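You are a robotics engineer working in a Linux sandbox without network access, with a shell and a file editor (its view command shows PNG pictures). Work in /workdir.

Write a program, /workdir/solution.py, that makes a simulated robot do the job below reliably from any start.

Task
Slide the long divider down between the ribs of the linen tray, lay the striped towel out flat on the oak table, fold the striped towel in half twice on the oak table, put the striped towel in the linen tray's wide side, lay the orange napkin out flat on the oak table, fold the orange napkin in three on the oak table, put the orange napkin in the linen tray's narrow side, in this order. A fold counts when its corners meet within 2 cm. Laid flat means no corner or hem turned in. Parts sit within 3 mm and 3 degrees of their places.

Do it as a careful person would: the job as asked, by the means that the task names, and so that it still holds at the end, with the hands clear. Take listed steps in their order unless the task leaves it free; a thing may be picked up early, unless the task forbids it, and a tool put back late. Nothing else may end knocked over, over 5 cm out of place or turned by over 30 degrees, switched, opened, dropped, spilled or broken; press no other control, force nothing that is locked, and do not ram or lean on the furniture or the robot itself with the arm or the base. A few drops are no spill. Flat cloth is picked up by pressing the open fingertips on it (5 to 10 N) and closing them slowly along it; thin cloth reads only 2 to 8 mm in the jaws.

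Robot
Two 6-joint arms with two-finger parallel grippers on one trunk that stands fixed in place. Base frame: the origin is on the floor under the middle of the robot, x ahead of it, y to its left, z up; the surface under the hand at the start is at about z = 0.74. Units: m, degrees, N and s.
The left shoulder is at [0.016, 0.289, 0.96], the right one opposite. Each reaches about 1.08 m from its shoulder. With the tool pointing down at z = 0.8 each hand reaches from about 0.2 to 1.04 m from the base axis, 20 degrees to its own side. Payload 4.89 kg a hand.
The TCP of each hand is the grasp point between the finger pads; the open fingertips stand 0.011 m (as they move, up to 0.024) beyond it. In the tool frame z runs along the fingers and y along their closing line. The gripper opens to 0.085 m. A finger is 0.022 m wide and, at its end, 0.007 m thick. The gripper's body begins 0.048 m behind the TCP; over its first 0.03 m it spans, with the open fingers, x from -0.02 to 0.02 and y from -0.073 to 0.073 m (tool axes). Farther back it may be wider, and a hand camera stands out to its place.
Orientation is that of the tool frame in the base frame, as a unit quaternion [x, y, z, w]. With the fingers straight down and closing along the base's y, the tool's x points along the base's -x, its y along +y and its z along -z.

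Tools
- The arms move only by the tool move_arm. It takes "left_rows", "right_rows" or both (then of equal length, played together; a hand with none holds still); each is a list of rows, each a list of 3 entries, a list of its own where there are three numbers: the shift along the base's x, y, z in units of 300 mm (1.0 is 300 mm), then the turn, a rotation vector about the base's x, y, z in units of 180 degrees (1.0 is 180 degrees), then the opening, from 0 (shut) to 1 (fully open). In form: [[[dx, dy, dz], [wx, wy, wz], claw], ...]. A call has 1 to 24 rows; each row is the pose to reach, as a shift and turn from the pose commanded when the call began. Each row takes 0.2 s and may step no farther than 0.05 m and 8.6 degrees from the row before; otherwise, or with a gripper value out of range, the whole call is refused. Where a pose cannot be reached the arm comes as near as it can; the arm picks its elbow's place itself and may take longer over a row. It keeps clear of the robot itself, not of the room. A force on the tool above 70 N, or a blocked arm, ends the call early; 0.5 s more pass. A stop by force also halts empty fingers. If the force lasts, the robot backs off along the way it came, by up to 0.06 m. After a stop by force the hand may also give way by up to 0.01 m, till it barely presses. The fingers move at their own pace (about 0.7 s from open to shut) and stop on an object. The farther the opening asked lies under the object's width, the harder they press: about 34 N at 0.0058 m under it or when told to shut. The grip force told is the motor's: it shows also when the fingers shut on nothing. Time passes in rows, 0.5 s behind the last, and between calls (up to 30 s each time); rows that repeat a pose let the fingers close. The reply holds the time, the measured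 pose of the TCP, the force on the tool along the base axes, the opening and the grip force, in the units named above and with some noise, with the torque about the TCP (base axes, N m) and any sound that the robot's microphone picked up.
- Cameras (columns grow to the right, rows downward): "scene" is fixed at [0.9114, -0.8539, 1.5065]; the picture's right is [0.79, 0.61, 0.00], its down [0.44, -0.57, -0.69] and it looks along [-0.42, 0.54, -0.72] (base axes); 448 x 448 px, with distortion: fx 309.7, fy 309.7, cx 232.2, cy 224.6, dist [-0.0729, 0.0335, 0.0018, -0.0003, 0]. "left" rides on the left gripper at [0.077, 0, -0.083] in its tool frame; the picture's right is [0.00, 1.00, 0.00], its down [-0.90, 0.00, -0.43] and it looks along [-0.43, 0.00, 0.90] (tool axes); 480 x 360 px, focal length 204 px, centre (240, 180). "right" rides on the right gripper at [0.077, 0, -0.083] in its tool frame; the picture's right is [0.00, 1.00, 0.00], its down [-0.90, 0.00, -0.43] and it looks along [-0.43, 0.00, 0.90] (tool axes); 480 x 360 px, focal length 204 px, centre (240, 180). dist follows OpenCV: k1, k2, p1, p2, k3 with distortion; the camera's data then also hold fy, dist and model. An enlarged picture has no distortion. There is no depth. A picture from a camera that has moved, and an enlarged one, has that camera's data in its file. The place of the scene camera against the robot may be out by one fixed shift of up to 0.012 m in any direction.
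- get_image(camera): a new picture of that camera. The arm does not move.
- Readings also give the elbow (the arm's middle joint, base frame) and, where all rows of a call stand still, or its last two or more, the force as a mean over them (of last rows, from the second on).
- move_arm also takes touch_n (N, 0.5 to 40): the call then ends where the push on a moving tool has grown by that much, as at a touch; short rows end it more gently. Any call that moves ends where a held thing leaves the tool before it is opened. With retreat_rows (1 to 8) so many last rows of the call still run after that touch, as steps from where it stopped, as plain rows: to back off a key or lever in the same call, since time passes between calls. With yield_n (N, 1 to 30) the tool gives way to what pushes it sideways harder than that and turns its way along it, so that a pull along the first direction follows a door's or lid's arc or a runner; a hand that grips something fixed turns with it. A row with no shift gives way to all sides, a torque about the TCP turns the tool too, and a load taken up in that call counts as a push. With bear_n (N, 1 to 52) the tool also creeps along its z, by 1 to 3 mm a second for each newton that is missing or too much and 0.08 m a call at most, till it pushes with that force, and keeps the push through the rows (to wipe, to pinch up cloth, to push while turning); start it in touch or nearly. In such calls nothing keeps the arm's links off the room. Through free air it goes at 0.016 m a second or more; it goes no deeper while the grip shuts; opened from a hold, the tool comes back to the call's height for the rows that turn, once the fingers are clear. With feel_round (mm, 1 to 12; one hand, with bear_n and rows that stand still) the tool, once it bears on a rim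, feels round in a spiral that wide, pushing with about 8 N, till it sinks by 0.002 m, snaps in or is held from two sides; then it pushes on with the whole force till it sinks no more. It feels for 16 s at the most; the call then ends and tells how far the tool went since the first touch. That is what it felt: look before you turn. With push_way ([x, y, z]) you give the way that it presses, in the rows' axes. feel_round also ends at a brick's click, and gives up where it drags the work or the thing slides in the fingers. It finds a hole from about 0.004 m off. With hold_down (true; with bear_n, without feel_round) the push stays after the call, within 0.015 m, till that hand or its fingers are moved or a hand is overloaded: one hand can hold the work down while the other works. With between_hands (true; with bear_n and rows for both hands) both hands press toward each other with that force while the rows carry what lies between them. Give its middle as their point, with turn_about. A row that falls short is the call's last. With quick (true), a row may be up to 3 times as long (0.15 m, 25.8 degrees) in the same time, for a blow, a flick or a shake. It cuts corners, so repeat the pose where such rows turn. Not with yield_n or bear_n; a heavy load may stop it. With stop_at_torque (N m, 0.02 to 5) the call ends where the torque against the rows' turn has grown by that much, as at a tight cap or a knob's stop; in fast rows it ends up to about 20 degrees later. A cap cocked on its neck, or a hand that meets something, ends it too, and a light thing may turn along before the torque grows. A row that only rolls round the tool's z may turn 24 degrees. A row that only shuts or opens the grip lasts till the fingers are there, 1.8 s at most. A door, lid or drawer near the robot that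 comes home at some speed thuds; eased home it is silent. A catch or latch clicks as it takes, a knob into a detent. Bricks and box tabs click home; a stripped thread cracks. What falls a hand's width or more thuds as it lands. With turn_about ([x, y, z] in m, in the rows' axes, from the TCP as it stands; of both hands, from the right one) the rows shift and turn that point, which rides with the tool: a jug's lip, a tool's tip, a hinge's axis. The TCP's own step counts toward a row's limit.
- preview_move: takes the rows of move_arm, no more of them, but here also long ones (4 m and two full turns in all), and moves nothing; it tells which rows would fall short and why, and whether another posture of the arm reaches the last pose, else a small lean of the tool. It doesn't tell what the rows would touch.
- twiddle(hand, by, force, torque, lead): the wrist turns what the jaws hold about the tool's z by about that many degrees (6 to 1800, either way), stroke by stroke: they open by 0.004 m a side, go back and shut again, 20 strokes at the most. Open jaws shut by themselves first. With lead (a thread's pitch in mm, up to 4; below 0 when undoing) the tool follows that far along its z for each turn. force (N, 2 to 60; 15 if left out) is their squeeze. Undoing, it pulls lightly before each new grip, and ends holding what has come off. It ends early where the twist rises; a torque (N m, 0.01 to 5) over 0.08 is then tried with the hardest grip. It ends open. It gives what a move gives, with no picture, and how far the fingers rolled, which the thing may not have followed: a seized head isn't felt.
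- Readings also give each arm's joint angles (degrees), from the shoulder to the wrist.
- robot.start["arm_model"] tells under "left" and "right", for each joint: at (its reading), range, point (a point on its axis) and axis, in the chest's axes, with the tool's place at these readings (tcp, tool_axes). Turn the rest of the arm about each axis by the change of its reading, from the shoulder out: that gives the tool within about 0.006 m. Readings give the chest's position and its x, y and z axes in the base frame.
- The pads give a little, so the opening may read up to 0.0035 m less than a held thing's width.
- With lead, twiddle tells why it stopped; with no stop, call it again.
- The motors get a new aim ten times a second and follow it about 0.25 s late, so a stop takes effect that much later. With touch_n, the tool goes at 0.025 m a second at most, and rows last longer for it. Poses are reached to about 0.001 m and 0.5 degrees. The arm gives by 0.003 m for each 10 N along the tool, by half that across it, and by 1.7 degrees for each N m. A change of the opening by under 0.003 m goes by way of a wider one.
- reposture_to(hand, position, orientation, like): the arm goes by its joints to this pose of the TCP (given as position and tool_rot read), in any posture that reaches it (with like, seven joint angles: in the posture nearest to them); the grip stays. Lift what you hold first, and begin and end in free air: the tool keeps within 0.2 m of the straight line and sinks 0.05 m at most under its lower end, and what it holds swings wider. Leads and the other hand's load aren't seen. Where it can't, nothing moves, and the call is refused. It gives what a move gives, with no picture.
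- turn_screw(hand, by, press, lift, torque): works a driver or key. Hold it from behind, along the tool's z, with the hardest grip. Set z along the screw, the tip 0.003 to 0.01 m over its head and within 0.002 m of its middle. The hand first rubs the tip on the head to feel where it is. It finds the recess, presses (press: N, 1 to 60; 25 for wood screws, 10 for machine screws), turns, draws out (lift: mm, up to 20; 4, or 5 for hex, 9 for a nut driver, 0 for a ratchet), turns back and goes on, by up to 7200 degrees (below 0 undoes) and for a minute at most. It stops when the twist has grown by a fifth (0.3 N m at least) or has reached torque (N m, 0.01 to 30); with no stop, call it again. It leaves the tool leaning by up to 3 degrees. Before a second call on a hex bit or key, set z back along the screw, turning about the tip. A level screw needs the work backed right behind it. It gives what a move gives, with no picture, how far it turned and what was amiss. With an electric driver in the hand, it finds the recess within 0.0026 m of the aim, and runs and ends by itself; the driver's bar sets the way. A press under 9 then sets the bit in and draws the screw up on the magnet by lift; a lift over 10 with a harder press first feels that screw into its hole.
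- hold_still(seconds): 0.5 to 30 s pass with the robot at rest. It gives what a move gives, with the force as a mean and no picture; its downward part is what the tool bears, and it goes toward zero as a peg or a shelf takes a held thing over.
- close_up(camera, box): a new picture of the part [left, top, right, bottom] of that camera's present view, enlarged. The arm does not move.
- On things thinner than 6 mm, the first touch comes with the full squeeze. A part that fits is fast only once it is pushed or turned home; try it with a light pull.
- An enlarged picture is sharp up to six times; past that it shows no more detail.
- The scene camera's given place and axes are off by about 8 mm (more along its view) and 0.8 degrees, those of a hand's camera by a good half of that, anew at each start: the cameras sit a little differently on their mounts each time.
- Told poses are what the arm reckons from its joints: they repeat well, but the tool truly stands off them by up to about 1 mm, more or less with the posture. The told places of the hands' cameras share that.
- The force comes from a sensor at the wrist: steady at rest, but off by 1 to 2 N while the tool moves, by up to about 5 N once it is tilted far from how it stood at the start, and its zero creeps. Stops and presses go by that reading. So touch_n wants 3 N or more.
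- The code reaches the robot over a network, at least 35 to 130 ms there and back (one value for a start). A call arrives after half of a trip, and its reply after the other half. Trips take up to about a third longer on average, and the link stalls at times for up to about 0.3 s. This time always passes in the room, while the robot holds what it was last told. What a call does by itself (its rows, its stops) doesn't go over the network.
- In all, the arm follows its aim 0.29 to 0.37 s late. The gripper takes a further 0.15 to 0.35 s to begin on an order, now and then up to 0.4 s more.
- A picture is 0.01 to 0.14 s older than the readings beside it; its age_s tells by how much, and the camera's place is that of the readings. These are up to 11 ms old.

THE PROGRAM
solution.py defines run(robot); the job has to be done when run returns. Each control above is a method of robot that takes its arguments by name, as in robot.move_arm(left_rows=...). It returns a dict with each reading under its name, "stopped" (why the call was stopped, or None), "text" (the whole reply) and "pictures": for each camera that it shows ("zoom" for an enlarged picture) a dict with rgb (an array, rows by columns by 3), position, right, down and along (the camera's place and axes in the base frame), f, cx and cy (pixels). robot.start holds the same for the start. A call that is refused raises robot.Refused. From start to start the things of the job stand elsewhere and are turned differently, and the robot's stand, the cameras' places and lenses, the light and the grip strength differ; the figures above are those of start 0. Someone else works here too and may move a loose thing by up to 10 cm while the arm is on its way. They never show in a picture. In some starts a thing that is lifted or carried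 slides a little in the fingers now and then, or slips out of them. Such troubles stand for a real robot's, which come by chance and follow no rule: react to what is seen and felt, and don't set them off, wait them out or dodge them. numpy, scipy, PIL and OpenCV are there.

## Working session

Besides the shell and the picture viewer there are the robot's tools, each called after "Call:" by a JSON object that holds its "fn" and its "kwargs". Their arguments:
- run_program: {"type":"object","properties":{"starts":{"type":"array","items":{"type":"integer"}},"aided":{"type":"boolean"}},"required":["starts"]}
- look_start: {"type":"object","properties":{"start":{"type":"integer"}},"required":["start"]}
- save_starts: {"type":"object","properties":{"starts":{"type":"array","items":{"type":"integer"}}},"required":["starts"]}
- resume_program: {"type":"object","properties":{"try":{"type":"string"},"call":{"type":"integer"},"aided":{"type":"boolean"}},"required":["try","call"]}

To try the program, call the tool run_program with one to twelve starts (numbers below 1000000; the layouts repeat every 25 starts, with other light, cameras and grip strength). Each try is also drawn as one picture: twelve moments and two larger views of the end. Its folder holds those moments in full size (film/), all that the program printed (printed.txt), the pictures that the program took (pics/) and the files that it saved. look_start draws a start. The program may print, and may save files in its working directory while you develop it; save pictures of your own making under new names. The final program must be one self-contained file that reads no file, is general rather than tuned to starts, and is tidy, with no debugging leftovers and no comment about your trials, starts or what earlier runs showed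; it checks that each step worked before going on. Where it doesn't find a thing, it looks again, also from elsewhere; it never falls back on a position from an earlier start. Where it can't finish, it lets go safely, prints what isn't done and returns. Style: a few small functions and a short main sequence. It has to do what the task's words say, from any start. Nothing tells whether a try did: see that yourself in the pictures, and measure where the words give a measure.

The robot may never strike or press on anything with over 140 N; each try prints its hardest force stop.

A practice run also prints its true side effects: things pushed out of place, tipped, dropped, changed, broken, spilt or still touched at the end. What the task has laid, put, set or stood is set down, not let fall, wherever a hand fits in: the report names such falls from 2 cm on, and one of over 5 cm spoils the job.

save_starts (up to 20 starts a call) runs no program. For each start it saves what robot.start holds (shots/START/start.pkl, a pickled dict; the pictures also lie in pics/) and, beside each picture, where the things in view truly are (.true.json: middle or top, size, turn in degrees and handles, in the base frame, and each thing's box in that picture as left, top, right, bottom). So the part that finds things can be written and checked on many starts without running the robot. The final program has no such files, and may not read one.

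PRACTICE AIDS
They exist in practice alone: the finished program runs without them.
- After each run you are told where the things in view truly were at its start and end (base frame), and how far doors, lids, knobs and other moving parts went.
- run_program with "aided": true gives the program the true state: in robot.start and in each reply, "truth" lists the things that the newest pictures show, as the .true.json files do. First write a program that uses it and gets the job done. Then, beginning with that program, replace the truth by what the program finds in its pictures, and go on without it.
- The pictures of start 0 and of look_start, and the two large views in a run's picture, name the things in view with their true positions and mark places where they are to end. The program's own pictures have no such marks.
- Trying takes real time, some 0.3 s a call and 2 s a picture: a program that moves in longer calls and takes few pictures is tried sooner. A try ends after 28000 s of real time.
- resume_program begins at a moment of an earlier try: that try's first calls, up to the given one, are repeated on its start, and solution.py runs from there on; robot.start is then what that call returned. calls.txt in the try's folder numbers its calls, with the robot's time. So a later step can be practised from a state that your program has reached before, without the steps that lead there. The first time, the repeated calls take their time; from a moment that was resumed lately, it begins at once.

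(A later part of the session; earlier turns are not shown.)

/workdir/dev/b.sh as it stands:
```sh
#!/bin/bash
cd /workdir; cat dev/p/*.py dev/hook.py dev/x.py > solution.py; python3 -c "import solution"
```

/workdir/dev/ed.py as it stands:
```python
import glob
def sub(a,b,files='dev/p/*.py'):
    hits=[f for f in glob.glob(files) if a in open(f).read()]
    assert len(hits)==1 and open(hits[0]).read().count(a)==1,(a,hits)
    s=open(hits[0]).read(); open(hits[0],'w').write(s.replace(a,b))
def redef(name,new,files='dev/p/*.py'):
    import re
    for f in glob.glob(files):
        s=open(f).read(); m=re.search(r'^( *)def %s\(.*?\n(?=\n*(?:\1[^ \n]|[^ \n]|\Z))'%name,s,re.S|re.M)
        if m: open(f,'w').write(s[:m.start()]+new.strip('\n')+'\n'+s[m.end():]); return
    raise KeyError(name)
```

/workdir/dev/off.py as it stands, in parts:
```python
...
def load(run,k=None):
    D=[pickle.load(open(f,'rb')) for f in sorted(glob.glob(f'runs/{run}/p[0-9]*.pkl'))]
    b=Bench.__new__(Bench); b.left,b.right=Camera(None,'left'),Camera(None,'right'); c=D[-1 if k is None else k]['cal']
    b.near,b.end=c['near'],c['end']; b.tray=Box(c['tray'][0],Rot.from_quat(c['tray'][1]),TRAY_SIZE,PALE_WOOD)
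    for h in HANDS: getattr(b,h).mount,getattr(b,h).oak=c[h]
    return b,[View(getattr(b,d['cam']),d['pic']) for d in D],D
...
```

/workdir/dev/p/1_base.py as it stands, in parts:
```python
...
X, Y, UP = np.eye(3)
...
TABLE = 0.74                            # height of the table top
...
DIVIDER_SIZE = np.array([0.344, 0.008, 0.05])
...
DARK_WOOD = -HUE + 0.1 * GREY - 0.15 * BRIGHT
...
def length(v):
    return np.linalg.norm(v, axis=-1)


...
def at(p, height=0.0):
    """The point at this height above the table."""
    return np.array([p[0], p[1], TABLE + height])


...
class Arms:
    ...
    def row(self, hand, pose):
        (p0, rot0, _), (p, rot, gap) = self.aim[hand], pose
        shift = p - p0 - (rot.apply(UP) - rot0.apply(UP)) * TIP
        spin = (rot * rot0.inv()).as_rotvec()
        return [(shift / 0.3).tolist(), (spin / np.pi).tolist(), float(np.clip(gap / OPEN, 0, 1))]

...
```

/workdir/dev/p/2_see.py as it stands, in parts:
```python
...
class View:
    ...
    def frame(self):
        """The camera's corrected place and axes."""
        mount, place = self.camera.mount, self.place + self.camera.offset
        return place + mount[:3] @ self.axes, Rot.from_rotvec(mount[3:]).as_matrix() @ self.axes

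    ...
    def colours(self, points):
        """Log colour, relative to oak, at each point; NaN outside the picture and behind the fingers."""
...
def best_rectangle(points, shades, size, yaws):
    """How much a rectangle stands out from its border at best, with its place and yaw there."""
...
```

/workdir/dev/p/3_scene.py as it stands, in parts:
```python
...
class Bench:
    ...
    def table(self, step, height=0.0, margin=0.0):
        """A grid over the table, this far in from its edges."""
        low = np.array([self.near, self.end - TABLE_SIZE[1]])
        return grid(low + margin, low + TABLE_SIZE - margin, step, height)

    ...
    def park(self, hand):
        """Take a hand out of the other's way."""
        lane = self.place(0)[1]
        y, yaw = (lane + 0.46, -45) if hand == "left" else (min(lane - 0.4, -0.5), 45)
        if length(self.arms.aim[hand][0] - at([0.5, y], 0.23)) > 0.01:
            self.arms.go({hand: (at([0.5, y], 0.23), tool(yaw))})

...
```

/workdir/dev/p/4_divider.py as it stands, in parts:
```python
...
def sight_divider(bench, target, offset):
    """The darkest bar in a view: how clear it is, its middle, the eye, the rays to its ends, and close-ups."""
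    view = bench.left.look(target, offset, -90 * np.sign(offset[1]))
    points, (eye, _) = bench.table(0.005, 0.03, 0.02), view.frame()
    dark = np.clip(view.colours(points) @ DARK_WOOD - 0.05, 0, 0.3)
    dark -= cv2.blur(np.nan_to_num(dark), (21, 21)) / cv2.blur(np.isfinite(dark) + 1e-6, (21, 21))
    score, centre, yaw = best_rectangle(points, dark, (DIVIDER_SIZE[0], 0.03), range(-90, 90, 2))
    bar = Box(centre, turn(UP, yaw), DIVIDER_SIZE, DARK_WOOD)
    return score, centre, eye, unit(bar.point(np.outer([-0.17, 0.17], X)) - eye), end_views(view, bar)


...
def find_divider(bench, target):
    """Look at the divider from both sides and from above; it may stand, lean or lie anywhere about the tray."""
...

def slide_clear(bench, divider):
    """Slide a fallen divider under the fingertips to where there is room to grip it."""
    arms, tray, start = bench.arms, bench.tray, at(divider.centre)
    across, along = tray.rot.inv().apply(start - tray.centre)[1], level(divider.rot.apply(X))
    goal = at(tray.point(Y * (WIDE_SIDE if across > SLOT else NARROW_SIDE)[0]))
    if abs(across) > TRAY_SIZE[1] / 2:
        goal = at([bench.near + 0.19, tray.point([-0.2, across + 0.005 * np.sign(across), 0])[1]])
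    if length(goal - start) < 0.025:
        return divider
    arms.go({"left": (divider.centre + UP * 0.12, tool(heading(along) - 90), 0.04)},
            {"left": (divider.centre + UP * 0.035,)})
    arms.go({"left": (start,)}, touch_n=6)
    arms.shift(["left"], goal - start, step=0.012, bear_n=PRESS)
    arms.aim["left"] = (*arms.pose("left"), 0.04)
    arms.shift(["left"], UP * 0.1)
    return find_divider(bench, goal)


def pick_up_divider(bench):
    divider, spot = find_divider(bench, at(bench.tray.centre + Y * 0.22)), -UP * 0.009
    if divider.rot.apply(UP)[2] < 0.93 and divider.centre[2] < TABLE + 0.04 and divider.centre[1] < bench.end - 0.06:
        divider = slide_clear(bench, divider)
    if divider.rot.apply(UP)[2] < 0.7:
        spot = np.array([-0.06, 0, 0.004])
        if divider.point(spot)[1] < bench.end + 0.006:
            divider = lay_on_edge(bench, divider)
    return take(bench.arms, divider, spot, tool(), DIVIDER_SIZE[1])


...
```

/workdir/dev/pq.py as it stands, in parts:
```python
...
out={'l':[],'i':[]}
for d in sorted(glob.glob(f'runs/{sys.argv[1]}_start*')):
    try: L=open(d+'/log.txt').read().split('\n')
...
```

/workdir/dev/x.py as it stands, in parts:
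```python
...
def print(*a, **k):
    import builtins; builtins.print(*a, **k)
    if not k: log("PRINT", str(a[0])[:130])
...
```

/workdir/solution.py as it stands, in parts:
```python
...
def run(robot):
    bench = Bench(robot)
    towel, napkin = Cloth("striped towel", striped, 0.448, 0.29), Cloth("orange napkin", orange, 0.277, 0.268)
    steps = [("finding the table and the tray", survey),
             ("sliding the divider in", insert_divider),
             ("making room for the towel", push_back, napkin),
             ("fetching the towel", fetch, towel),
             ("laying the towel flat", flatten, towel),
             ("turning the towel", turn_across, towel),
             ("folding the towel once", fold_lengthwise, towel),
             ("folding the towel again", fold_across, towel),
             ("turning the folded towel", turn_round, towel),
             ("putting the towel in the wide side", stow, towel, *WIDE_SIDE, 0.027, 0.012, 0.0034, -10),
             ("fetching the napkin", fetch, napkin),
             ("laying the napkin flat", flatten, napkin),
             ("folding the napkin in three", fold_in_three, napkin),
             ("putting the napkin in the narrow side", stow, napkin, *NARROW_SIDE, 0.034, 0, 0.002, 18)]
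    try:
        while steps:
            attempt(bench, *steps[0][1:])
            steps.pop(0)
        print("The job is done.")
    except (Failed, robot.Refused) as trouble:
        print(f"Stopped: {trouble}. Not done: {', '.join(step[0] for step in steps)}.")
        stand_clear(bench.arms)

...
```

View /tmp/a.png

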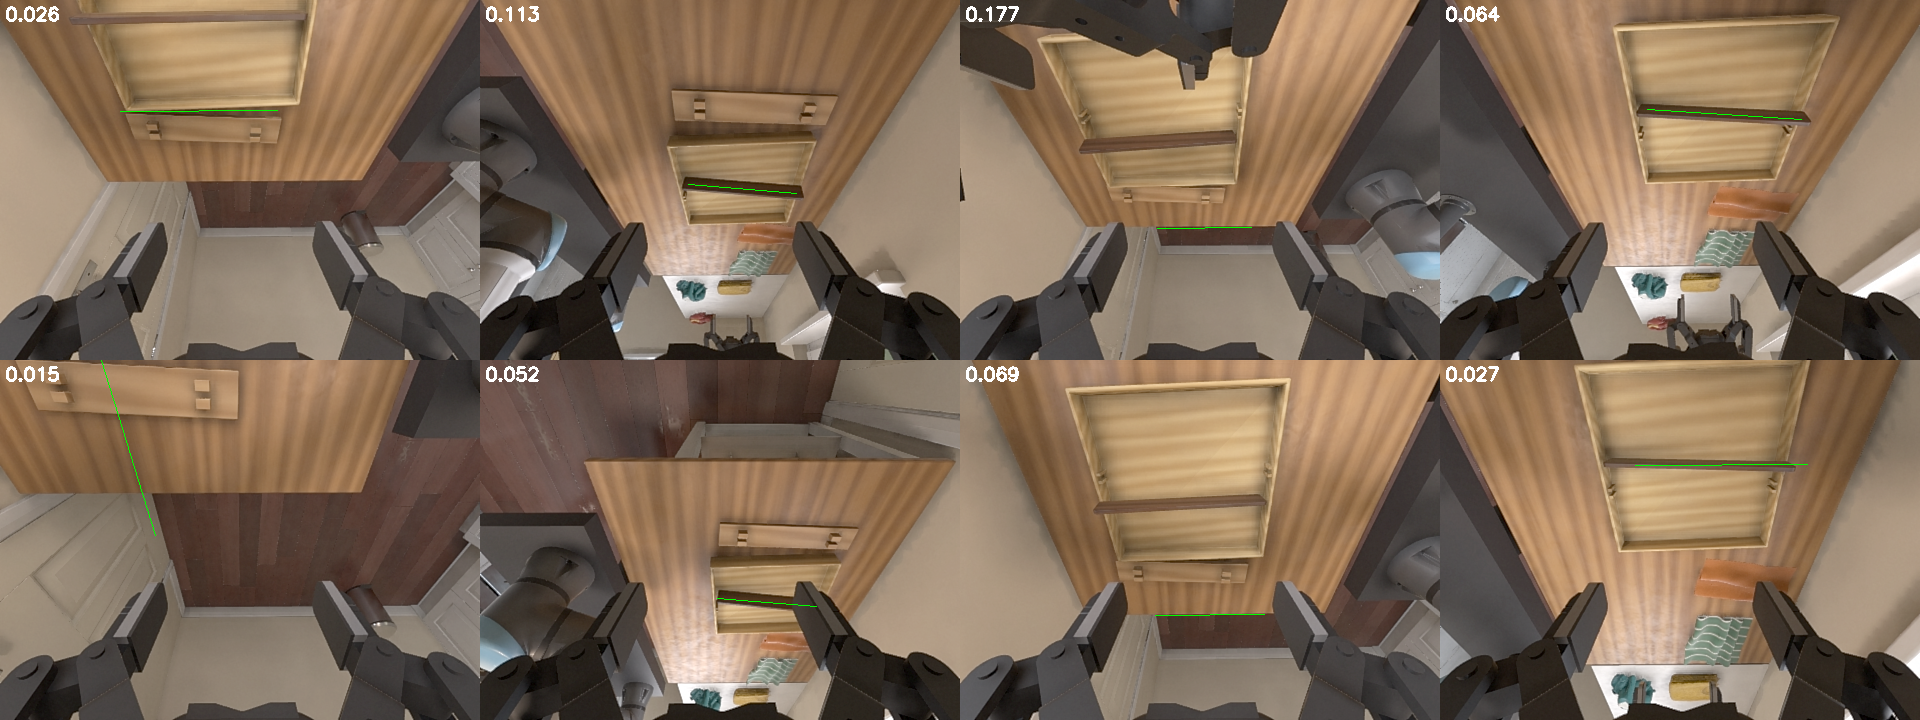

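```bash
cd /workdir && cat > /tmp/e.py <<'EOF'
exec(open('dev/ed.py').read())
sub('''    points, (eye, _) = bench.table(0.005, 0.03, 0.02), view.frame()
    dark = np.clip(view.colours(points) @ DARK_WOOD - 0.05, 0, 0.3)
''','''    (eye, _), table = view.frame(), bench.table(0.005)
    points = table + (eye - table) * 0.03 / (eye[2] - TABLE)   # at the divider's height, seen against the table
    dark = np.clip(view.colours(points) @ DARK_WOOD - 0.05, 0, 0.3)
''')
sub('''def slide_clear(bench, divider):
    """Slide a fallen divider under the fingertips to where there is room to grip it."""''','''def slide_clear(bench, divider, tries=3):
    """Slide a fallen divider under the fingertips to where there is room to grip it."""''')
sub('''    if length(goal - start) < 0.025:
        return divider
''','''    fallen = divider.rot.apply(UP)[2] < 0.93 and divider.centre[2] < TABLE + 0.04
    if not (tries and fallen) or start[1] > bench.end - 0.06 or length(goal - start) < 0.025:
        return divider
''')
sub("    return find_divider(bench, goal)\n","    return slide_clear(bench, find_divider(bench, goal), tries - 1)\n")
sub('''    divider, spot = find_divider(bench, at(bench.tray.centre + Y * 0.22)), -UP * 0.009
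    if divider.rot.apply(UP)[2] < 0.93 and divider.centre[2] < TABLE + 0.04 and divider.centre[1] < bench.end - 0.06:
        divider = slide_clear(bench, divider)
''','''    bench.park("right")
    divider, spot = slide_clear(bench, find_divider(bench, at(bench.tray.centre + Y * 0.22))), -UP * 0.009
''')
EOF
python3 /tmp/e.py;  cat > /tmp/t.py <<'EOF'
exec(open('dev/off.py').read())
for run in sorted(glob.glob('runs/070_start*')+glob.glob('runs/069_start*')):
    run=run[5:]
    b,V,D=load(run,30); row=[]
    for k,d in enumerate(D):
        if d['who'][-2:]==['sight_divider','look'] and len(row)<16:
            T=[x for x in d['truth'] or [] if 'divider' in x['name'] and 'stand' not in x['name']]
            if not T: row.append('-'); continue
            view=V[k]; (eye, _), table = view.frame(), b.table(0.005)
            points = table + (eye - table) * 0.03 / (eye[2] - TABLE)
            dark=np.clip(view.colours(points)@DARK_WOOD-0.05,0,0.3)
            dark -= cv2.blur(np.nan_to_num(dark), (21, 21)) / cv2.blur(np.isfinite(dark) + 1e-6, (21, 21))
            s,c,yaw=best_rectangle(points,dark,(DIVIDER_SIZE[0],0.03),range(-90,90,2))
            row.append("%d/%d"%(1000*length((c-np.array(T[0].get('centre')))[:2]),s*1000))
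    print(run,*row)
EOF
python3 /tmp/t.py
```

```text
069_start25 9/134 2/139 9/116 5/120
069_start30 11/146 5/161
069_start33 9/135 7/134
069_start36 8/149 3/169
069_start39 5/157 1/131
069_start4 5/170 9/156 29/125 13/94 16/141 12/90
069_start41 12/160 4/96
069_start42 8/147 3/141
069_start43 3/138 4/135
069_start47 8/131 2/100
069_start48 8/146 3/166
069_start49 7/144 4/125
070_start28 12/141 9/140 8/168 18/112 14/159 13/98 8/142 11/91 12/139 14/99
070_start30 10/145 0/160 111/53 20/187 22/119 15/111
070_start33 9/137 4/132 14/106 18/236
070_start35 7/160 2/183
070_start37 9/148 8/153 8/166 5/102 7/146 15/95 6/77 6/219 5/88 2/188 5/77 4/140 5/80 3/220 3/86 5/196
070_start39 6/156 1/130 187/40 30/127 28/117 20/72
070_start4 5/172 9/160 15/135 5/122 16/137 7/139 9/108 4/140 23/139 29/104 16/142 14/100 17/130 13/93
070_start40 8/156 6/181
070_start41 12/159 4/96 45/55 18/129
070_start43 11/137 8/137
070_start44 6/140 5/67
070_start49 6/143 4/136 169/20 38/108 24/100 37/61 369/11 41/48 26/54 58/23 174/30 38/95 17/114 14/60 355/14 41/54
```

```bash
cd /workdir && for d in runs/06[489]_start*; do echo ${d##*runs/} $(grep -B1 -E "DONE fold_in_three" $d/log.txt | sed -E 's/.*sides/sides/; s/own.*top/top/; s/err.*//; s/.*three//'); done; grep -B3 -A1 "RAISE attempt" runs/068_start25/log.txt | cut -c1-160; tail -32 runs/069_start33/calls.txt | head -3; grep -n -E "^ *3[0-9][0-9]" runs/069_start33/calls.txt | awk '{print}' | sed -n '28,48p' | cut -c1-120
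```

```text
064_start26 sides [274,96,276,92] top 24 H[90,74]lat[-4,3]in[0,8,8,4]
064_start27 sides [270,90,276,104] top 33 H[85,101]lat[-1,2]in[3,2,-2,1]
064_start28 sides [278,88,283,99] top 27 H[86,91]lat[3,9]in[4,5,2,3]
064_start29 sides [280,88,268,95] top 31 H[86,96]lat[13,23]in[0,-6,4,5]
064_start31 sides [272,90,284,106] top 20 H[83,100]lat[4,10]in[6,5,-2,1]
064_start33 sides [270,86,278,84] top 21 H[81,92]lat[3,6]in[1,-11,1,2]
064_start35 sides [275,100,289,95] top 23 H[95,90]lat[2,4]in[4,1,1,3]
064_start37 sides [273,98,287,96] top 22 H[91,89]lat[5,5]in[4,3,0,1]
064_start38 sides [277,84,280,103] top 24 H[82,93]lat[1,7]in[3,5,2,4]
064_start4 sides [274,102,282,92] top 20 H[97,86]lat[-3,3]in[2,4,-1,3]
064_start40 sides [272,106,284,91] top 18 H[99,85]lat[0,4]in[8,7,-3,-1]
064_start44 sides [274,112,286,90] top 33 H[108,79]lat[4,45]in[3,10,1,0]
068_start25
068_start30 sides [274,83,288,104] top 19 H[76,95]lat[4,10]in[12,8,-2,0]
068_start33 sides [274,80,284,82] top 19 H[80,92]lat[7,10]in[-4,-13,1,3]
068_start36 sides [274,84,288,106] top 21 H[81,100]lat[3,9]in[6,6,-1,2]
068_start39
068_start4 sides [274,83,291,100] top 19 H[77,92]lat[6,10]in[5,3,-1,2]
068_start41 sides [274,86,284,108] top 22 H[83,103]lat[2,6]in[3,3,1,0]
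068_start42 sides [280,88,278,104] top 33 H[83,99]lat[2,10]in[4,2,1,2]
068_start43 sides [272,95,290,94] top 22 H[87,87]lat[3,8]in[6,5,0,0]
068_start47 sides [275,84,288,108] top 21 H[79,104]lat[7,12]in[7,4,-2,0]
068_start48 sides [274,84,286,104] top 20 H[80,97]lat[3,7]in[5,4,1,1]
068_start49 sides [274,91,289,100] top 22 H[86,92]lat[4,10]in[3,4,2,2]
069_start25 sides [276,84,282,100] top 20 H[79,93]lat[3,10]in[4,6,2,2]
069_start30 sides [275,90,290,100] top 23 H[85,95]lat[7,9]in[6,5,0,1]
069_start33 sides [276,80,256,109] top 31 H[77,107]lat[13,38]in[8,-16,2,2]
069_start36 sides [278,90,282,92] top 19 H[87,89]lat[1,8]in[2,5,-1,1]
069_start39 sides [278,88,280,94] top 19 H[86,86]lat[-3,4]in[3,6,3,1]
069_start4
069_start41 sides [276,86,278,98] top 34 H[86,90]lat[1,2]in[3,5,1,0]
069_start42 sides [277,86,284,95] top 21 H[74,88]lat[4,8]in[8,5,0,5]
069_start43 sides [278,84,288,98] top 18 H[76,89]lat[6,11]in[7,6,1,4]
069_start47 sides [276,90,286,98] top 20 H[85,90]lat[3,8]in[5,9,-1,-1]
069_start48 sides [276,92,284,92] top 19 H[87,82]lat[-3,4]in[3,7,0,1]
069_start49 sides [275,88,282,95] top 19 H[80,88]lat[1,8]in[2,6,1,6]
 784 hookerr corner_near TypeError('<lambda>() takes 5 positional arguments but 6 were given')
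 790   ! left hand out of reach, : row 5 (row 5: joint 3 at its end (1 is at the shoulder); short by 0.012 m and 0.0 degrees)
 797 see 136 fold_in_three o [369,-1] sides [272,100,293,140] own [93,266,134,272] open 0.5 top 19 err [6,5,2,6]
 797 RAISE attempt Failed('the outline of the folded orange napkin is 5 cm off') ['[27.9,28.5]', '[27.9,28.5]', '[27.9,84.9]']
 797 PRINT Stopped: the outline of the folded orange napkin is 5 cm off. Not done: folding the napkin in three, putting the napkin in the nar
353 590.2 s move_arm
354 592.2 s move_arm
355 597.7 s move_arm
327:327 551.8 s get_image
328:328 554.8 s move_arm
329:329 554.8 s get_image
330:330 555.0 s get_image
331:331 556.2 s move_arm
332:332 558.1 s move_arm
333:333 559.1 s move_arm
334:334 561.1 s move_arm
335:335 562.9 s move_arm
336:336 565.9 s move_arm
337:337 565.9 s get_image
338:338 566.1 s get_image
339:339 568.7 s move_arm
340:340 570.5 s move_arm
341:341 572.2 s move_arm
342:342 573.5 s move_arm
343:343 577.2 s move_arm
344:344 580.0 s move_arm
345:345 580.0 s get_image
346:346 582.6 s move_arm
347:347 582.7 s get_image
```

```bash
cd /workdir && cat > dev/final.sh <<'EOF'
#!/bin/bash
cd /workdir; python3 - <<'PY'
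import glob,re
s="\n\n\n".join(open(f).read().strip("\n") for f in sorted(glob.glob("dev/p/*.py")))+"\n"
s=re.sub(r' *peek\(".*"\)\n','',s)
open("solution.py","w").write(s)
print(len(s.split("\n")),"lines; long:",[i+1 for i,l in enumerate(s.split("\n")) if len(l)>120], "triple blanks:", "\n\n\n\n" in s)
PY
python3 -c "import solution"; python3 -m pyflakes solution.py 2>/dev/null
EOF
cat > /tmp/e.py <<'EOF'
exec(open('dev/ed.py').read())
sub("    except (Failed, robot.Refused) as trouble:","    except (Failed, robot.Refused, ValueError) as trouble:")
EOF
python3 /tmp/e.py; python3 -c "import numpy as np; print(issubclass(np.linalg.LinAlgError, ValueError))"; cp dev/x0.py dev/x.py; bash dev/final.sh
```

```text
True
1081 lines; long: [] triple blanks: False
```

Call:
{"fn": "run_program", "kwargs": {"starts": [50,51,52,53,54,55,56,57,58,59,60,61]}}

```text
start 50: the program ran to its end; ended at 672 s after 402 calls; force stops 0; side effects: none; picture: runs/071_start50/film.png
truly, at the start (base frame, m): linen tray middle [0.591, 0.185, 0.762], turned -92.0 degrees; long divider middle [0.626, 0.418, 0.777], turned 0.0 degrees; striped towel middle [0.74, -0.418, 0.745], its own corners [[0.664, -0.274, 0.741], [0.654, -0.557, 0.741], [0.856, -0.56, 0.741], [0.835, -0.274, 0.741]], 48% lying open; oak table top [0.58, 0.02, 0.74], turned -90.0 degrees; linen tray's wide side top [0.593, 0.256, 0.745], turned -92.0 degrees; orange napkin middle [0.71, -0.145, 0.748], its own corners [[0.571, -0.144, 0.742], [0.813, -0.228, 0.741], [0.861, -0.11, 0.741], [0.604, -0.048, 0.741]], 45% lying open; linen tray's narrow side top [0.589, 0.084, 0.745], turned -92.0 degrees; divider stand middle [0.626, 0.418, 0.755], turned 0.0 degrees
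truly, at the end (base frame, m): linen tray middle [0.592, 0.187, 0.762], turned -91.0 degrees; long divider middle [0.591, 0.157, 0.77], turned -1.0 degrees; striped towel middle [0.586, 0.264, 0.749], its own corners [[0.477, 0.321, 0.753], [0.482, 0.324, 0.749], [0.469, 0.325, 0.748], [0.475, 0.326, 0.746]], 27% lying open; oak table top [0.58, 0.02, 0.74], turned -90.0 degrees; linen tray's wide side top [0.594, 0.258, 0.745], turned -91.0 degrees; orange napkin middle [0.598, 0.081, 0.748], its own corners [[0.454, 0.056, 0.768], [0.719, 0.017, 0.746], [0.739, 0.135, 0.746], [0.461, 0.132, 0.746]], 40% lying open; linen tray's narrow side top [0.59, 0.086, 0.745], turned -91.0 degrees; teal t-shirt middle [0.389, -0.759, 0.773], its own corners (two of the hem, then the upper outer ends) [[0.434, -0.753, 0.743], [0.393, -0.746, 0.741], [0.342, -0.686, 0.741], [0.408, -0.861, 0.741]], the middle of its top edge [0.335, -0.773, 0.747], 21% lying open; folded yellow t-shirt middle [0.665, -0.754, 0.771], turned -89.0 degrees; folded yellow t-shirt middle [0.675, -0.75, 0.75], turned -91.0 degrees
The job is done.

start 51: the program ran to its end; ended at 659 s after 391 calls; force stops 0; side effects: none; picture: runs/071_start51/film.png
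truly, at the start (base frame, m): linen tray middle [0.653, 0.242, 0.762], turned -90.0 degrees; long divider middle [0.711, 0.519, 0.777], turned 11.0 degrees; striped towel middle [0.779, -0.384, 0.745], its own corners [[0.71, -0.237, 0.741], [0.686, -0.52, 0.741], [0.887, -0.532, 0.741], [0.881, -0.245, 0.741]], 48% lying open; oak table top [0.63, 0.07, 0.74], turned -90.0 degrees; linen tray's wide side top [0.653, 0.313, 0.745], turned -90.0 degrees; orange napkin middle [0.841, -0.095, 0.744], its own corners [[0.729, -0.174, 0.741], [0.974, -0.082, 0.741], [0.927, 0.037, 0.741], [0.696, -0.088, 0.741]], 53% lying open; linen tray's narrow side top [0.653, 0.141, 0.745], turned -90.0 degrees; divider stand middle [0.711, 0.519, 0.755], turned 11.0 degrees
truly, at the end (base frame, m): linen tray middle [0.653, 0.243, 0.762], turned -89.0 degrees; long divider middle [0.653, 0.213, 0.77], turned 1.0 degrees; striped towel middle [0.636, 0.314, 0.75], its own corners [[0.532, 0.38, 0.755], [0.536, 0.38, 0.749], [0.518, 0.374, 0.747], [0.523, 0.377, 0.746]], 27% lying open; oak table top [0.63, 0.07, 0.74], turned -90.0 degrees; linen tray's wide side top [0.652, 0.314, 0.745], turned -89.0 degrees; orange napkin middle [0.66, 0.137, 0.748], its own corners [[0.52, 0.104, 0.769], [0.789, 0.098, 0.762], [0.801, 0.182, 0.746], [0.522, 0.183, 0.746]], 38% lying open; linen tray's narrow side top [0.654, 0.142, 0.745], turned -89.0 degrees; teal t-shirt middle [0.439, -0.709, 0.773], its own corners (two of the hem, then the upper outer ends) [[0.484, -0.703, 0.743], [0.443, -0.696, 0.741], [0.392, -0.636, 0.741], [0.458, -0.811, 0.741]], the middle of its top edge [0.385, -0.723, 0.747], 21% lying open; folded yellow t-shirt middle [0.715, -0.704, 0.771], turned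 -89.0 degrees; folded yellow t-shirt middle [0.725, -0.7, 0.75], turned -91.0 degrees
The job is done.

start 52: the program ran to its end; ended at 336 s after 201 calls; force stops 2, the hardest at 92 N; side effects: none; picture: runs/071_start52/film.png
truly, at the start (base frame, m): linen tray middle [0.662, 0.382, 0.762], turned -88.0 degrees; long divider middle [0.684, 0.641, 0.777], turned 2.0 degrees; striped towel middle [0.83, -0.22, 0.745], its own corners [[0.747, -0.079, 0.741], [0.749, -0.364, 0.741], [0.952, -0.356, 0.741], [0.918, -0.072, 0.741]], 48% lying open; oak table top [0.63, 0.22, 0.74], turned -90.0 degrees; linen tray's wide side top [0.66, 0.453, 0.745], turned -88.0 degrees; orange napkin middle [0.849, 0.046, 0.744], its own corners [[0.712, 0.045, 0.741], [0.965, -0.018, 0.741], [0.994, 0.108, 0.741], [0.734, 0.134, 0.741]], 52% lying open; linen tray's narrow side top [0.665, 0.281, 0.745], turned -88.0 degrees; divider stand middle [0.684, 0.641, 0.755], turned 2.0 degrees
truly, at the end (base frame, m): linen tray middle [0.661, 0.382, 0.762], turned -88.0 degrees; long divider middle [0.663, 0.351, 0.77], turned 2.0 degrees; striped towel middle [0.338, 0.617, 0.742], its own corners [[0.268, 0.846, 0.738], [0.267, 0.84, 0.743], [0.28, 0.393, 0.741], [0.277, 0.399, 0.741]], 52% lying open; oak table top [0.63, 0.22, 0.74], turned -90.0 degrees; linen tray's wide side top [0.659, 0.452, 0.745], turned -88.0 degrees; orange napkin middle [0.878, 0.038, 0.744], its own corners [[0.742, 0.023, 0.741], [0.999, -0.014, 0.741], [1.014, 0.117, 0.741], [0.755, 0.113, 0.741]], 51% lying open; linen tray's narrow side top [0.665, 0.281, 0.745], turned -88.0 degrees; teal t-shirt middle [0.439, -0.559, 0.773], its own corners (two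 of the hem, then the upper outer ends) [[0.484, -0.553, 0.743], [0.443, -0.547, 0.741], [0.392, -0.487, 0.741], [0.458, -0.661, 0.741]], the middle of its top edge [0.385, -0.573, 0.747], 21% lying open; folded yellow t-shirt middle [0.715, -0.555, 0.771], turned -89.0 degrees; folded yellow t-shirt middle [0.725, -0.551, 0.75], turned -91.0 degrees
Stopped: the outline of the folded striped towel is 23 cm off. Not done: folding the towel again, turning the folded towel, putting the towel in the wide side, fetching the napkin, laying the napkin flat, folding the napkin in three, putting the napkin in the narrow side.

start 53: the program ran to its end; ended at 640 s after 367 calls; force stops 0; side effects: none; picture: runs/071_start53/film.png
truly, at the start (base frame, m): linen tray middle [0.657, 0.279, 0.762], turned -91.0 degrees; long divider middle [0.694, 0.562, 0.777], turned 5.0 degrees; striped towel middle [0.84, -0.324, 0.745], its own corners [[0.772, -0.177, 0.741], [0.748, -0.461, 0.741], [0.951, -0.47, 0.741], [0.941, -0.185, 0.741]], 49% lying open; oak table top [0.63, 0.12, 0.74], turned -90.0 degrees; linen tray's wide side top [0.658, 0.35, 0.745], turned -91.0 degrees; orange napkin middle [0.801, -0.022, 0.744], its own corners [[0.676, -0.074, 0.741], [0.933, -0.03, 0.741], [0.906, 0.095, 0.741], [0.658, 0.006, 0.741]], 52% lying open; linen tray's narrow side top [0.655, 0.178, 0.745], turned -91.0 degrees; divider stand middle [0.694, 0.562, 0.755], turned 5.0 degrees
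truly, at the end (base frame, m): linen tray middle [0.657, 0.279, 0.762], turned -91.0 degrees; long divider middle [0.656, 0.249, 0.77], turned -1.0 degrees; striped towel middle [0.651, 0.35, 0.75], its own corners [[0.544, 0.416, 0.752], [0.55, 0.419, 0.749], [0.537, 0.413, 0.748], [0.541, 0.414, 0.746]], 28% lying open; oak table top [0.63, 0.12, 0.74], turned -90.0 degrees; linen tray's wide side top [0.658, 0.35, 0.745], turned -91.0 degrees; orange napkin middle [0.666, 0.171, 0.749], its own corners [[0.521, 0.145, 0.766], [0.79, 0.123, 0.768], [0.806, 0.212, 0.746], [0.527, 0.217, 0.746]], 37% lying open; linen tray's narrow side top [0.656, 0.178, 0.745], turned -91.0 degrees; teal t-shirt middle [0.439, -0.659, 0.773], its own corners (two of the hem, then the upper outer ends) [[0.484, -0.653, 0.743], [0.443, -0.647, 0.741], [0.392, -0.587, 0.741], [0.458, -0.761, 0.741]], the middle of its top edge [0.385, -0.673, 0.747], 21% lying open; folded yellow t-shirt middle [0.715, -0.655, 0.771], turned -89.0 degrees; folded yellow t-shirt middle [0.725, -0.651, 0.75], turned -91.0 degrees
The job is done.

start 54: the program ran to its end; ended at 676 s after 395 calls; force stops 0; side effects: none; picture: runs/071_start54/film.png
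truly, at the start (base frame, m): linen tray middle [0.746, 0.24, 0.762], turned -91.0 degrees; long divider middle [0.794, 0.512, 0.777], turned 10.0 degrees; striped towel middle [0.931, -0.379, 0.745], its own corners [[0.862, -0.232, 0.741], [0.838, -0.513, 0.741], [1.039, -0.526, 0.741], [1.032, -0.24, 0.741]], 48% lying open; oak table top [0.73, 0.07, 0.74], turned -90.0 degrees; linen tray's wide side top [0.747, 0.311, 0.745], turned -91.0 degrees; orange napkin middle [0.899, -0.093, 0.744], its own corners [[0.763, -0.097, 0.741], [1.018, -0.153, 0.741], [1.043, -0.026, 0.741], [0.78, -0.009, 0.741]], 52% lying open; linen tray's narrow side top [0.745, 0.139, 0.745], turned -91.0 degrees; teal t-shirt middle [0.539, -0.709, 0.773], its own corners (two of the hem, then the upper outer ends) [[0.584, -0.703, 0.743], [0.543, -0.696, 0.741], [0.492, -0.636, 0.741], [0.558, -0.811, 0.741]], the middle of its top edge [0.485, -0.723, 0.747], 21% lying open; divider stand middle [0.794, 0.512, 0.755], turned 10.0 degrees
truly, at the end (base frame, m): linen tray middle [0.747, 0.24, 0.762], turned -91.0 degrees; long divider middle [0.747, 0.209, 0.77], turned -1.0 degrees; striped towel middle [0.735, 0.31, 0.749], its own corners [[0.628, 0.379, 0.753], [0.629, 0.377, 0.751], [0.624, 0.372, 0.747], [0.627, 0.374, 0.746]], 27% lying open; oak table top [0.73, 0.07, 0.74], turned -90.0 degrees; linen tray's wide side top [0.747, 0.311, 0.745], turned -91.0 degrees; orange napkin middle [0.75, 0.133, 0.749], its own corners [[0.608, 0.103, 0.759], [0.879, 0.087, 0.757], [0.894, 0.159, 0.746], [0.616, 0.183, 0.746]], 35% lying open; linen tray's narrow side top [0.746, 0.139, 0.745], turned -91.0 degrees; teal t-shirt middle [0.539, -0.709, 0.773], its own corners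 (two of the hem, then the upper outer ends) [[0.584, -0.703, 0.743], [0.543, -0.696, 0.741], [0.492, -0.636, 0.741], [0.558, -0.811, 0.741]], the middle of its top edge [0.485, -0.723, 0.747], 21% lying open; folded yellow t-shirt middle [0.815, -0.704, 0.771], turned -89.0 degrees; folded yellow t-shirt middle [0.825, -0.7, 0.75], turned -91.0 degrees
Trying again: the divider slipped out of the fingers.
The job is done.

start 55: the program ran to its end; ended at 642 s after 381 calls; force stops 0; side effects: none; picture: runs/071_start55/film.png
truly, at the start (base frame, m): linen tray middle [0.619, 0.294, 0.762], turned -88.0 degrees; long divider middle [0.621, 0.555, 0.777], turned 7.0 degrees; striped towel middle [0.739, -0.323, 0.745], its own corners [[0.673, -0.175, 0.741], [0.64, -0.459, 0.741], [0.848, -0.472, 0.741], [0.842, -0.186, 0.741]], 49% lying open; oak table top [0.58, 0.12, 0.74], turned -90.0 degrees; linen tray's wide side top [0.617, 0.365, 0.745], turned -88.0 degrees; orange napkin middle [0.796, -0.032, 0.744], its own corners [[0.66, -0.022, 0.741], [0.907, -0.104, 0.741], [0.946, 0.018, 0.741], [0.688, 0.065, 0.741]], 52% lying open; linen tray's narrow side top [0.623, 0.193, 0.745], turned -88.0 degrees; divider stand middle [0.621, 0.555, 0.755], turned 7.0 degrees
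truly, at the end (base frame, m): linen tray middle [0.618, 0.296, 0.762], turned -88.0 degrees; long divider middle [0.619, 0.266, 0.77], turned 2.0 degrees; striped towel middle [0.602, 0.374, 0.749], its own corners [[0.489, 0.431, 0.754], [0.493, 0.433, 0.749], [0.486, 0.429, 0.747], [0.491, 0.432, 0.746]], 27% lying open; oak table top [0.58, 0.12, 0.74], turned -90.0 degrees; linen tray's wide side top [0.616, 0.367, 0.745], turned -88.0 degrees; orange napkin middle [0.632, 0.197, 0.751], its own corners [[0.489, 0.158, 0.762], [0.755, 0.148, 0.756], [0.774, 0.246, 0.746], [0.495, 0.233, 0.746]], 35% lying open; linen tray's narrow side top [0.622, 0.195, 0.745], turned -88.0 degrees; teal t-shirt middle [0.389, -0.659, 0.773], its own corners (two of the hem, then the upper outer ends) [[0.434, -0.653, 0.743], [0.393, -0.647, 0.741], [0.342, -0.587, 0.741], [0.408, -0.761, 0.741]], the middle of its top edge [0.335, -0.673, 0.747], 21% lying open; folded yellow t-shirt middle [0.665, -0.655, 0.771], turned -89.0 degrees; folded yellow t-shirt middle [0.675, -0.651, 0.75], turned -91.0 degrees
The job is done.

start 56: the program ran to its end; ended at 676 s after 368 calls; force stops 0; side effects: none; picture: runs/071_start56/film.png
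truly, at the start (base frame, m): linen tray middle [0.73, 0.33, 0.762], turned -86.0 degrees; long divider middle [0.768, 0.616, 0.777], turned -11.0 degrees; striped towel middle [0.824, -0.284, 0.745], its own corners [[0.755, -0.138, 0.741], [0.735, -0.422, 0.741], [0.937, -0.428, 0.741], [0.922, -0.143, 0.741]], 49% lying open; oak table top [0.68, 0.17, 0.74], turned -90.0 degrees; linen tray's wide side top [0.725, 0.401, 0.745], turned -86.0 degrees; orange napkin middle [0.839, -0.003, 0.744], its own corners [[0.724, -0.08, 0.741], [0.972, 0.007, 0.741], [0.927, 0.129, 0.741], [0.694, 0.008, 0.741]], 52% lying open; linen tray's narrow side top [0.737, 0.229, 0.745], turned -86.0 degrees
truly, at the end (base frame, m): linen tray middle [0.729, 0.333, 0.762], turned -86.0 degrees; long divider middle [0.731, 0.302, 0.77], turned 4.0 degrees; striped towel middle [0.707, 0.406, 0.75], its own corners [[0.599, 0.465, 0.753], [0.603, 0.464, 0.749], [0.587, 0.46, 0.747], [0.591, 0.463, 0.746]], 27% lying open; oak table top [0.68, 0.17, 0.74], turned -90.0 degrees; linen tray's wide side top [0.724, 0.404, 0.745], turned -86.0 degrees; orange napkin middle [0.742, 0.233, 0.748], its own corners [[0.607, 0.189, 0.768], [0.877, 0.203, 0.761], [0.883, 0.28, 0.746], [0.605, 0.274, 0.746]], 37% lying open; linen tray's narrow side top [0.736, 0.232, 0.745], turned -86.0 degrees; teal t-shirt middle [0.489, -0.609, 0.773], its own corners (two of the hem, then the upper outer ends) [[0.534, -0.603, 0.743], [0.493, -0.597, 0.741], [0.442, -0.537, 0.741], [0.508, -0.711, 0.741]], the middle of its top edge [0.435, -0.623, 0.747], 21% lying open; folded yellow t-shirt middle [0.765, -0.605, 0.771], turned -89.0 degrees; folded yellow t-shirt middle [0.775, -0.601, 0.75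], turned -91.0 degrees
The job is done.

start 57: the program ran to its end; ended at 683 s after 403 calls; force stops 0; side effects: none; picture: runs/071_start57/film.png
truly, at the start (base frame, m): linen tray middle [0.711, 0.226, 0.762], turned -96.0 degrees; long divider middle [0.727, 0.478, 0.777], turned 3.0 degrees; striped towel middle [0.834, -0.368, 0.745], its own corners [[0.759, -0.225, 0.741], [0.748, -0.507, 0.741], [0.95, -0.51, 0.741], [0.929, -0.224, 0.741]], 48% lying open; oak table top [0.68, 0.07, 0.74], turned -90.0 degrees; linen tray's wide side top [0.719, 0.296, 0.745], turned -96.0 degrees; orange napkin middle [0.842, -0.115, 0.744], its own corners [[0.716, -0.165, 0.741], [0.973, -0.13, 0.741], [0.955, -0.004, 0.741], [0.702, -0.075, 0.741]], 52% lying open; linen tray's narrow side top [0.7, 0.125, 0.745], turned -96.0 degrees; divider stand middle [0.727, 0.478, 0.755], turned 3.0 degrees
truly, at the end (base frame, m): linen tray middle [0.712, 0.23, 0.762], turned -96.0 degrees; long divider middle [0.708, 0.199, 0.77], turned -6.0 degrees; striped towel middle [0.705, 0.295, 0.75], its own corners [[0.61, 0.375, 0.754], [0.612, 0.375, 0.749], [0.601, 0.376, 0.747], [0.606, 0.376, 0.746]], 27% lying open; oak table top [0.68, 0.07, 0.74], turned -90.0 degrees; linen tray's wide side top [0.719, 0.3, 0.745], turned -96.0 degrees; orange napkin middle [0.708, 0.127, 0.748], its own corners [[0.56, 0.101, 0.758], [0.824, 0.064, 0.746], [0.858, 0.163, 0.746], [0.581, 0.189, 0.746]], 39% lying open; linen tray's narrow side top [0.701, 0.129, 0.745], turned -96.0 degrees; teal t-shirt middle [0.489, -0.709, 0.773], its own corners (two of the hem, then the upper outer ends) [[0.534, -0.703, 0.743], [0.493, -0.696, 0.741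], [0.442, -0.636, 0.741], [0.508, -0.811, 0.741]], the middle of its top edge [0.435, -0.723, 0.747], 21% lying open; folded yellow t-shirt middle [0.765, -0.704, 0.771], turned -89.0 degrees; folded yellow t-shirt middle [0.775, -0.7, 0.75], turned -91.0 degrees
The job is done.

start 58: the program ran to its end; ended at 670 s after 366 calls; force stops 0; side effects: none; picture: runs/071_start58/film.png
truly, at the start (base frame, m): linen tray middle [0.687, 0.227, 0.762], turned -91.0 degrees; long divider middle [0.716, 0.472, 0.777], turned 5.0 degrees; striped towel middle [0.834, -0.377, 0.745], its own corners [[0.768, -0.229, 0.741], [0.738, -0.511, 0.741], [0.938, -0.527, 0.741], [0.939, -0.241, 0.741]], 48% lying open; oak table top [0.63, 0.07, 0.74], turned -90.0 degrees; linen tray's wide side top [0.688, 0.298, 0.745], turned -91.0 degrees; orange napkin middle [0.799, -0.108, 0.744], its own corners [[0.672, -0.161, 0.741], [0.93, -0.124, 0.741], [0.912, 0.003, 0.741], [0.659, -0.069, 0.741]], 52% lying open; linen tray's narrow side top [0.686, 0.126, 0.745], turned -91.0 degrees
truly, at the end (base frame, m): linen tray middle [0.688, 0.227, 0.762], turned -91.0 degrees; long divider middle [0.687, 0.197, 0.77], turned -1.0 degrees; striped towel middle [0.677, 0.299, 0.749], its own corners [[0.569, 0.364, 0.751], [0.57, 0.361, 0.749], [0.565, 0.36, 0.747], [0.569, 0.363, 0.746]], 27% lying open; oak table top [0.63, 0.07, 0.74], turned -90.0 degrees; linen tray's wide side top [0.689, 0.298, 0.745], turned -91.0 degrees; orange napkin middle [0.696, 0.121, 0.748], its own corners [[0.553, 0.094, 0.763], [0.822, 0.069, 0.748], [0.836, 0.17, 0.746], [0.557, 0.165, 0.746]], 38% lying open; linen tray's narrow side top [0.687, 0.126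, 0.745], turned -91.0 degrees; teal t-shirt middle [0.439, -0.709, 0.773], its own corners (two of the hem, then the upper outer ends) [[0.484, -0.703, 0.743], [0.443, -0.697, 0.741], [0.392, -0.637, 0.741], [0.458, -0.811, 0.741]], the middle of its top edge [0.385, -0.723, 0.747], 21% lying open; folded yellow t-shirt middle [0.715, -0.705, 0.771], turned -89.0 degrees; folded yellow t-shirt middle [0.725, -0.701, 0.75], turned -91.0 degrees
The job is done.

start 59: the program ran to its end; ended at 665 s after 383 calls; force stops 0; side effects: none; picture: runs/071_start59/film.png
truly, at the start (base frame, m): linen tray middle [0.712, 0.38, 0.762], turned -92.0 degrees; long divider middle [0.732, 0.618, 0.777], turned 0.0 degrees; striped towel middle [0.886, -0.227, 0.745], its own corners [[0.815, -0.082, 0.741], [0.799, -0.368, 0.741], [1.001, -0.37, 0.741], [0.983, -0.084, 0.741]], 49% lying open; oak table top [0.68, 0.22, 0.74], turned -90.0 degrees; linen tray's wide side top [0.715, 0.451, 0.745], turned -92.0 degrees; orange napkin middle [0.83, 0.066, 0.747], its own corners [[0.714, -0.011, 0.742], [0.962, 0.057, 0.741], [0.935, 0.179, 0.741], [0.689, 0.085, 0.741]], 46% lying open; linen tray's narrow side top [0.708, 0.279, 0.745], turned -92.0 degrees; divider stand middle [0.732, 0.618, 0.755], turned 0.0 degrees; folded yellow t-shirt middle [0.765, -0.555, 0.771], turned -89.0 degrees; folded yellow t-shirt middle [0.775, -0.551, 0.75], turned -91.0 degrees; teal t-shirt middle [0.489, -0.559, 0.773], its own corners (two of the hem, then the upper outer ends) [[0.534, -0.553, 0.743], [0.493, -0.547, 0.741], [0.442, -0.487, 0.741], [0.508, -0.661, 0.741]], the middle of its top edge [0.435, -0.573, 0.747], 21% lying open
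truly, at the end (base frame, m): linen tray middle [0.713, 0.381, 0.762], turned -92.0 degrees; long divider middle [0.712, 0.351, 0.77], turned -2.0 degrees; striped towel middle [0.699, 0.453, 0.75], its own corners [[0.586, 0.523, 0.75], [0.597, 0.527, 0.747], [0.593, 0.519, 0.746], [0.599, 0.522, 0.746]], 28% lying open; oak table top [0.68, 0.22, 0.74], turned -90.0 degrees; linen tray's wide side top [0.715, 0.452, 0.745], turned -92.0 degrees; orange napkin middle [0.711, 0.274, 0.749], its own corners [[0.568, 0.249, 0.761], [0.835, 0.222, 0.762], [0.856, 0.302, 0.747], [0.578, 0.325, 0.746]], 36% lying open; linen tray's narrow side top [0.709, 0.28, 0.745], turned -92.0 degrees; teal t-shirt middle [0.489, -0.559, 0.773], its own corners (two of the hem, then the upper outer ends) [[0.534, -0.553, 0.743], [0.493, -0.547, 0.741], [0.442, -0.487, 0.741], [0.508, -0.661, 0.741]], the middle of its top edge [0.435, -0.573, 0.747], 21% lying open; folded yellow t-shirt middle [0.765, -0.555, 0.771], turned -89.0 degrees; folded yellow t-shirt middle [0.775, -0.551, 0.75], turned -91.0 degrees
The job is done.

start 60: the program ran to its end; ended at 661 s after 380 calls; force stops 0; side effects: none; picture: runs/071_start60/film.png
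truly, at the start (base frame, m): linen tray middle [0.605, 0.229, 0.762], turned -92.0 degrees; long divider middle [0.629, 0.494, 0.777], turned -3.0 degrees; striped towel middle [0.77, -0.379, 0.745], its own corners [[0.682, -0.243, 0.741], [0.695, -0.527, 0.741], [0.897, -0.511, 0.741], [0.852, -0.228, 0.741]], 48% lying open; oak table top [0.58, 0.07, 0.74], turned -90.0 degrees; linen tray's wide side top [0.607, 0.3, 0.745], turned -92.0 degrees; orange napkin middle [0.71, -0.126, 0.744], its own corners [[0.579, -0.168, 0.741], [0.84, -0.152, 0.741], [0.831, -0.024, 0.741], [0.573, -0.076, 0.741]], 52% lying open; linen tray's narrow side top [0.602, 0.128, 0.745], turned -92.0 degrees; divider stand middle [0.629, 0.494, 0.755], turned -3.0 degrees
truly, at the end (base frame, m): linen tray middle [0.605, 0.23, 0.762], turned -92.0 degrees; long divider middle [0.605, 0.199, 0.77], turned -2.0 degrees; striped towel middle [0.599, 0.3, 0.749], its own corners [[0.491, 0.369, 0.754], [0.494, 0.367, 0.752], [0.488, 0.364, 0.747], [0.491, 0.366, 0.746]], 27% lying open; oak table top [0.58, 0.07, 0.74], turned -90.0 degrees; linen tray's wide side top [0.607, 0.301, 0.745], turned -92.0 degrees; orange napkin middle [0.606, 0.126, 0.749], its own corners [[0.466, 0.094, 0.764], [0.734, 0.081, 0.763], [0.744, 0.172, 0.747], [0.465, 0.168, 0.746]], 35% lying open; linen tray's narrow side top [0.602, 0.129, 0.745], turned -92.0 degrees; teal t-shirt middle [0.389, -0.709, 0.773], its own corners (two of the hem, then the upper outer ends) [[0.434, -0.703, 0.743], [0.393, -0.696, 0.741], [0.342, -0.636, 0.741], [0.408, -0.811, 0.741]], the middle of its top edge [0.335, -0.723, 0.747], 21% lying open; folded yellow t-shirt middle [0.665, -0.704, 0.771], turned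 -89.0 degrees; folded yellow t-shirt middle [0.675, -0.7, 0.75], turned -91.0 degrees
The job is done.

start 61: the program ran to its end; ended at 661 s after 380 calls; force stops 0; side effects: none; picture: runs/071_start61/film.png
truly, at the start (base frame, m): linen tray middle [0.593, 0.337, 0.762], turned -91.0 degrees; long divider middle [0.626, 0.596, 0.777], turned 2.0 degrees; striped towel middle [0.777, -0.282, 0.745], its own corners [[0.708, -0.136, 0.741], [0.687, -0.421, 0.741], [0.89, -0.427, 0.741], [0.875, -0.141, 0.741]], 48% lying open; oak table top [0.58, 0.17, 0.74], turned -90.0 degrees; linen tray's wide side top [0.594, 0.408, 0.745], turned -91.0 degrees; orange napkin middle [0.724, -0.026, 0.744], its own corners [[0.587, -0.043, 0.741], [0.846, -0.077, 0.741], [0.861, 0.052, 0.741], [0.599, 0.048, 0.741]], 52% lying open; linen tray's narrow side top [0.59, 0.236, 0.745], turned -91.0 degrees; divider stand middle [0.626, 0.596, 0.755], turned 2.0 degrees
truly, at the end (base frame, m): linen tray middle [0.593, 0.338, 0.762], turned -91.0 degrees; long divider middle [0.591, 0.308, 0.77], turned -1.0 degrees; striped towel middle [0.587, 0.406, 0.749], its own corners [[0.479, 0.47, 0.753], [0.483, 0.47, 0.749], [0.476, 0.472, 0.747], [0.48, 0.474, 0.746]], 27% lying open; oak table top [0.58, 0.17, 0.74], turned -90.0 degrees; linen tray's wide side top [0.594, 0.409, 0.745], turned -91.0 degrees; orange napkin middle [0.595, 0.238, 0.756], its own corners [[0.456, 0.193, 0.758], [0.722, 0.199, 0.749], [0.717, 0.241, 0.765], [0.459, 0.265, 0.746]], 31% lying open; linen tray's narrow side top [0.591, 0.237, 0.745], turned -91.0 degrees; teal t-shirt middle [0.389, -0.609, 0.773], its own corners (two of the hem, then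 the upper outer ends) [[0.434, -0.603, 0.743], [0.393, -0.597, 0.741], [0.342, -0.537, 0.741], [0.408, -0.711, 0.741]], the middle of its top edge [0.335, -0.623, 0.747], 21% lying open; folded yellow t-shirt middle [0.665, -0.605, 0.771], turned -89.0 degrees; folded yellow t-shirt middle [0.675, -0.601, 0.75], turned -91.0 degrees
The job is done.
```

```bash
cd /workdir; ls runs/071_start52 runs/071_start52/pics | tail -12; cat runs/071_start52/printed.txt | tail -5; tail -22 runs/071_start52/calls.txt; cat > dev/last.py <<'EOF'
# python3 dev/last.py RUN : the last picture that each try took
import sys,glob,cv2,numpy as np
ims=[]
for d in sorted(glob.glob(f'runs/{sys.argv[1]}_start*')):
    f=sorted(glob.glob(d+'/pics/*.png'))[int(sys.argv[2]) if len(sys.argv)>2 else -1]; a=cv2.resize(cv2.imread(f)[:250,110:330],None,fx=1.5,fy=1.5); cv2.putText(a,d.split('start')[1],(5,20),0,.7,(255,255,255),2); ims.append(a)
while len(ims)%6: ims.append(a*0)
cv2.imwrite('/tmp/a.png',np.vstack([np.hstack(ims[i:i+6]) for i in range(0,len(ims),6)]))
EOF
python3 dev/last.py 071
```

```text
189_left.json
189_left.png
190_right.json
190_right.png
204_right.json
204_right.png
212_left.json
212_left.png
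219_left.json
219_left.png
231_left.json
231_left.png
Stopped: the outline of the folded striped towel is 23 cm off. Not done: folding the towel again, turning the folded towel, putting the towel in the wide side, fetching the napkin, laying the napkin flat, folding the napkin in three, putting the napkin in the narrow side.
180 292.1 s get_image
181 296.1 s move_arm
182 298.1 s move_arm
183 299.3 s move_arm
184 300.5 s move_arm
185 303.4 s move_arm
186 303.5 s get_image
187 306.7 s move_arm
188 310.2 s move_arm
189 312.5 s move_arm
190 314.6 s move_arm
191 320.3 s move_arm
192 323.5 s move_arm
193 325.3 s move_arm
194 327.0 s move_arm
195 328.4 s move_arm
196 331.0 s move_arm
197 331.1 s get_image
198 332.6 s move_arm
199 333.6 s move_arm
200 335.0 s move_arm
201 336.0 s move_arm
```

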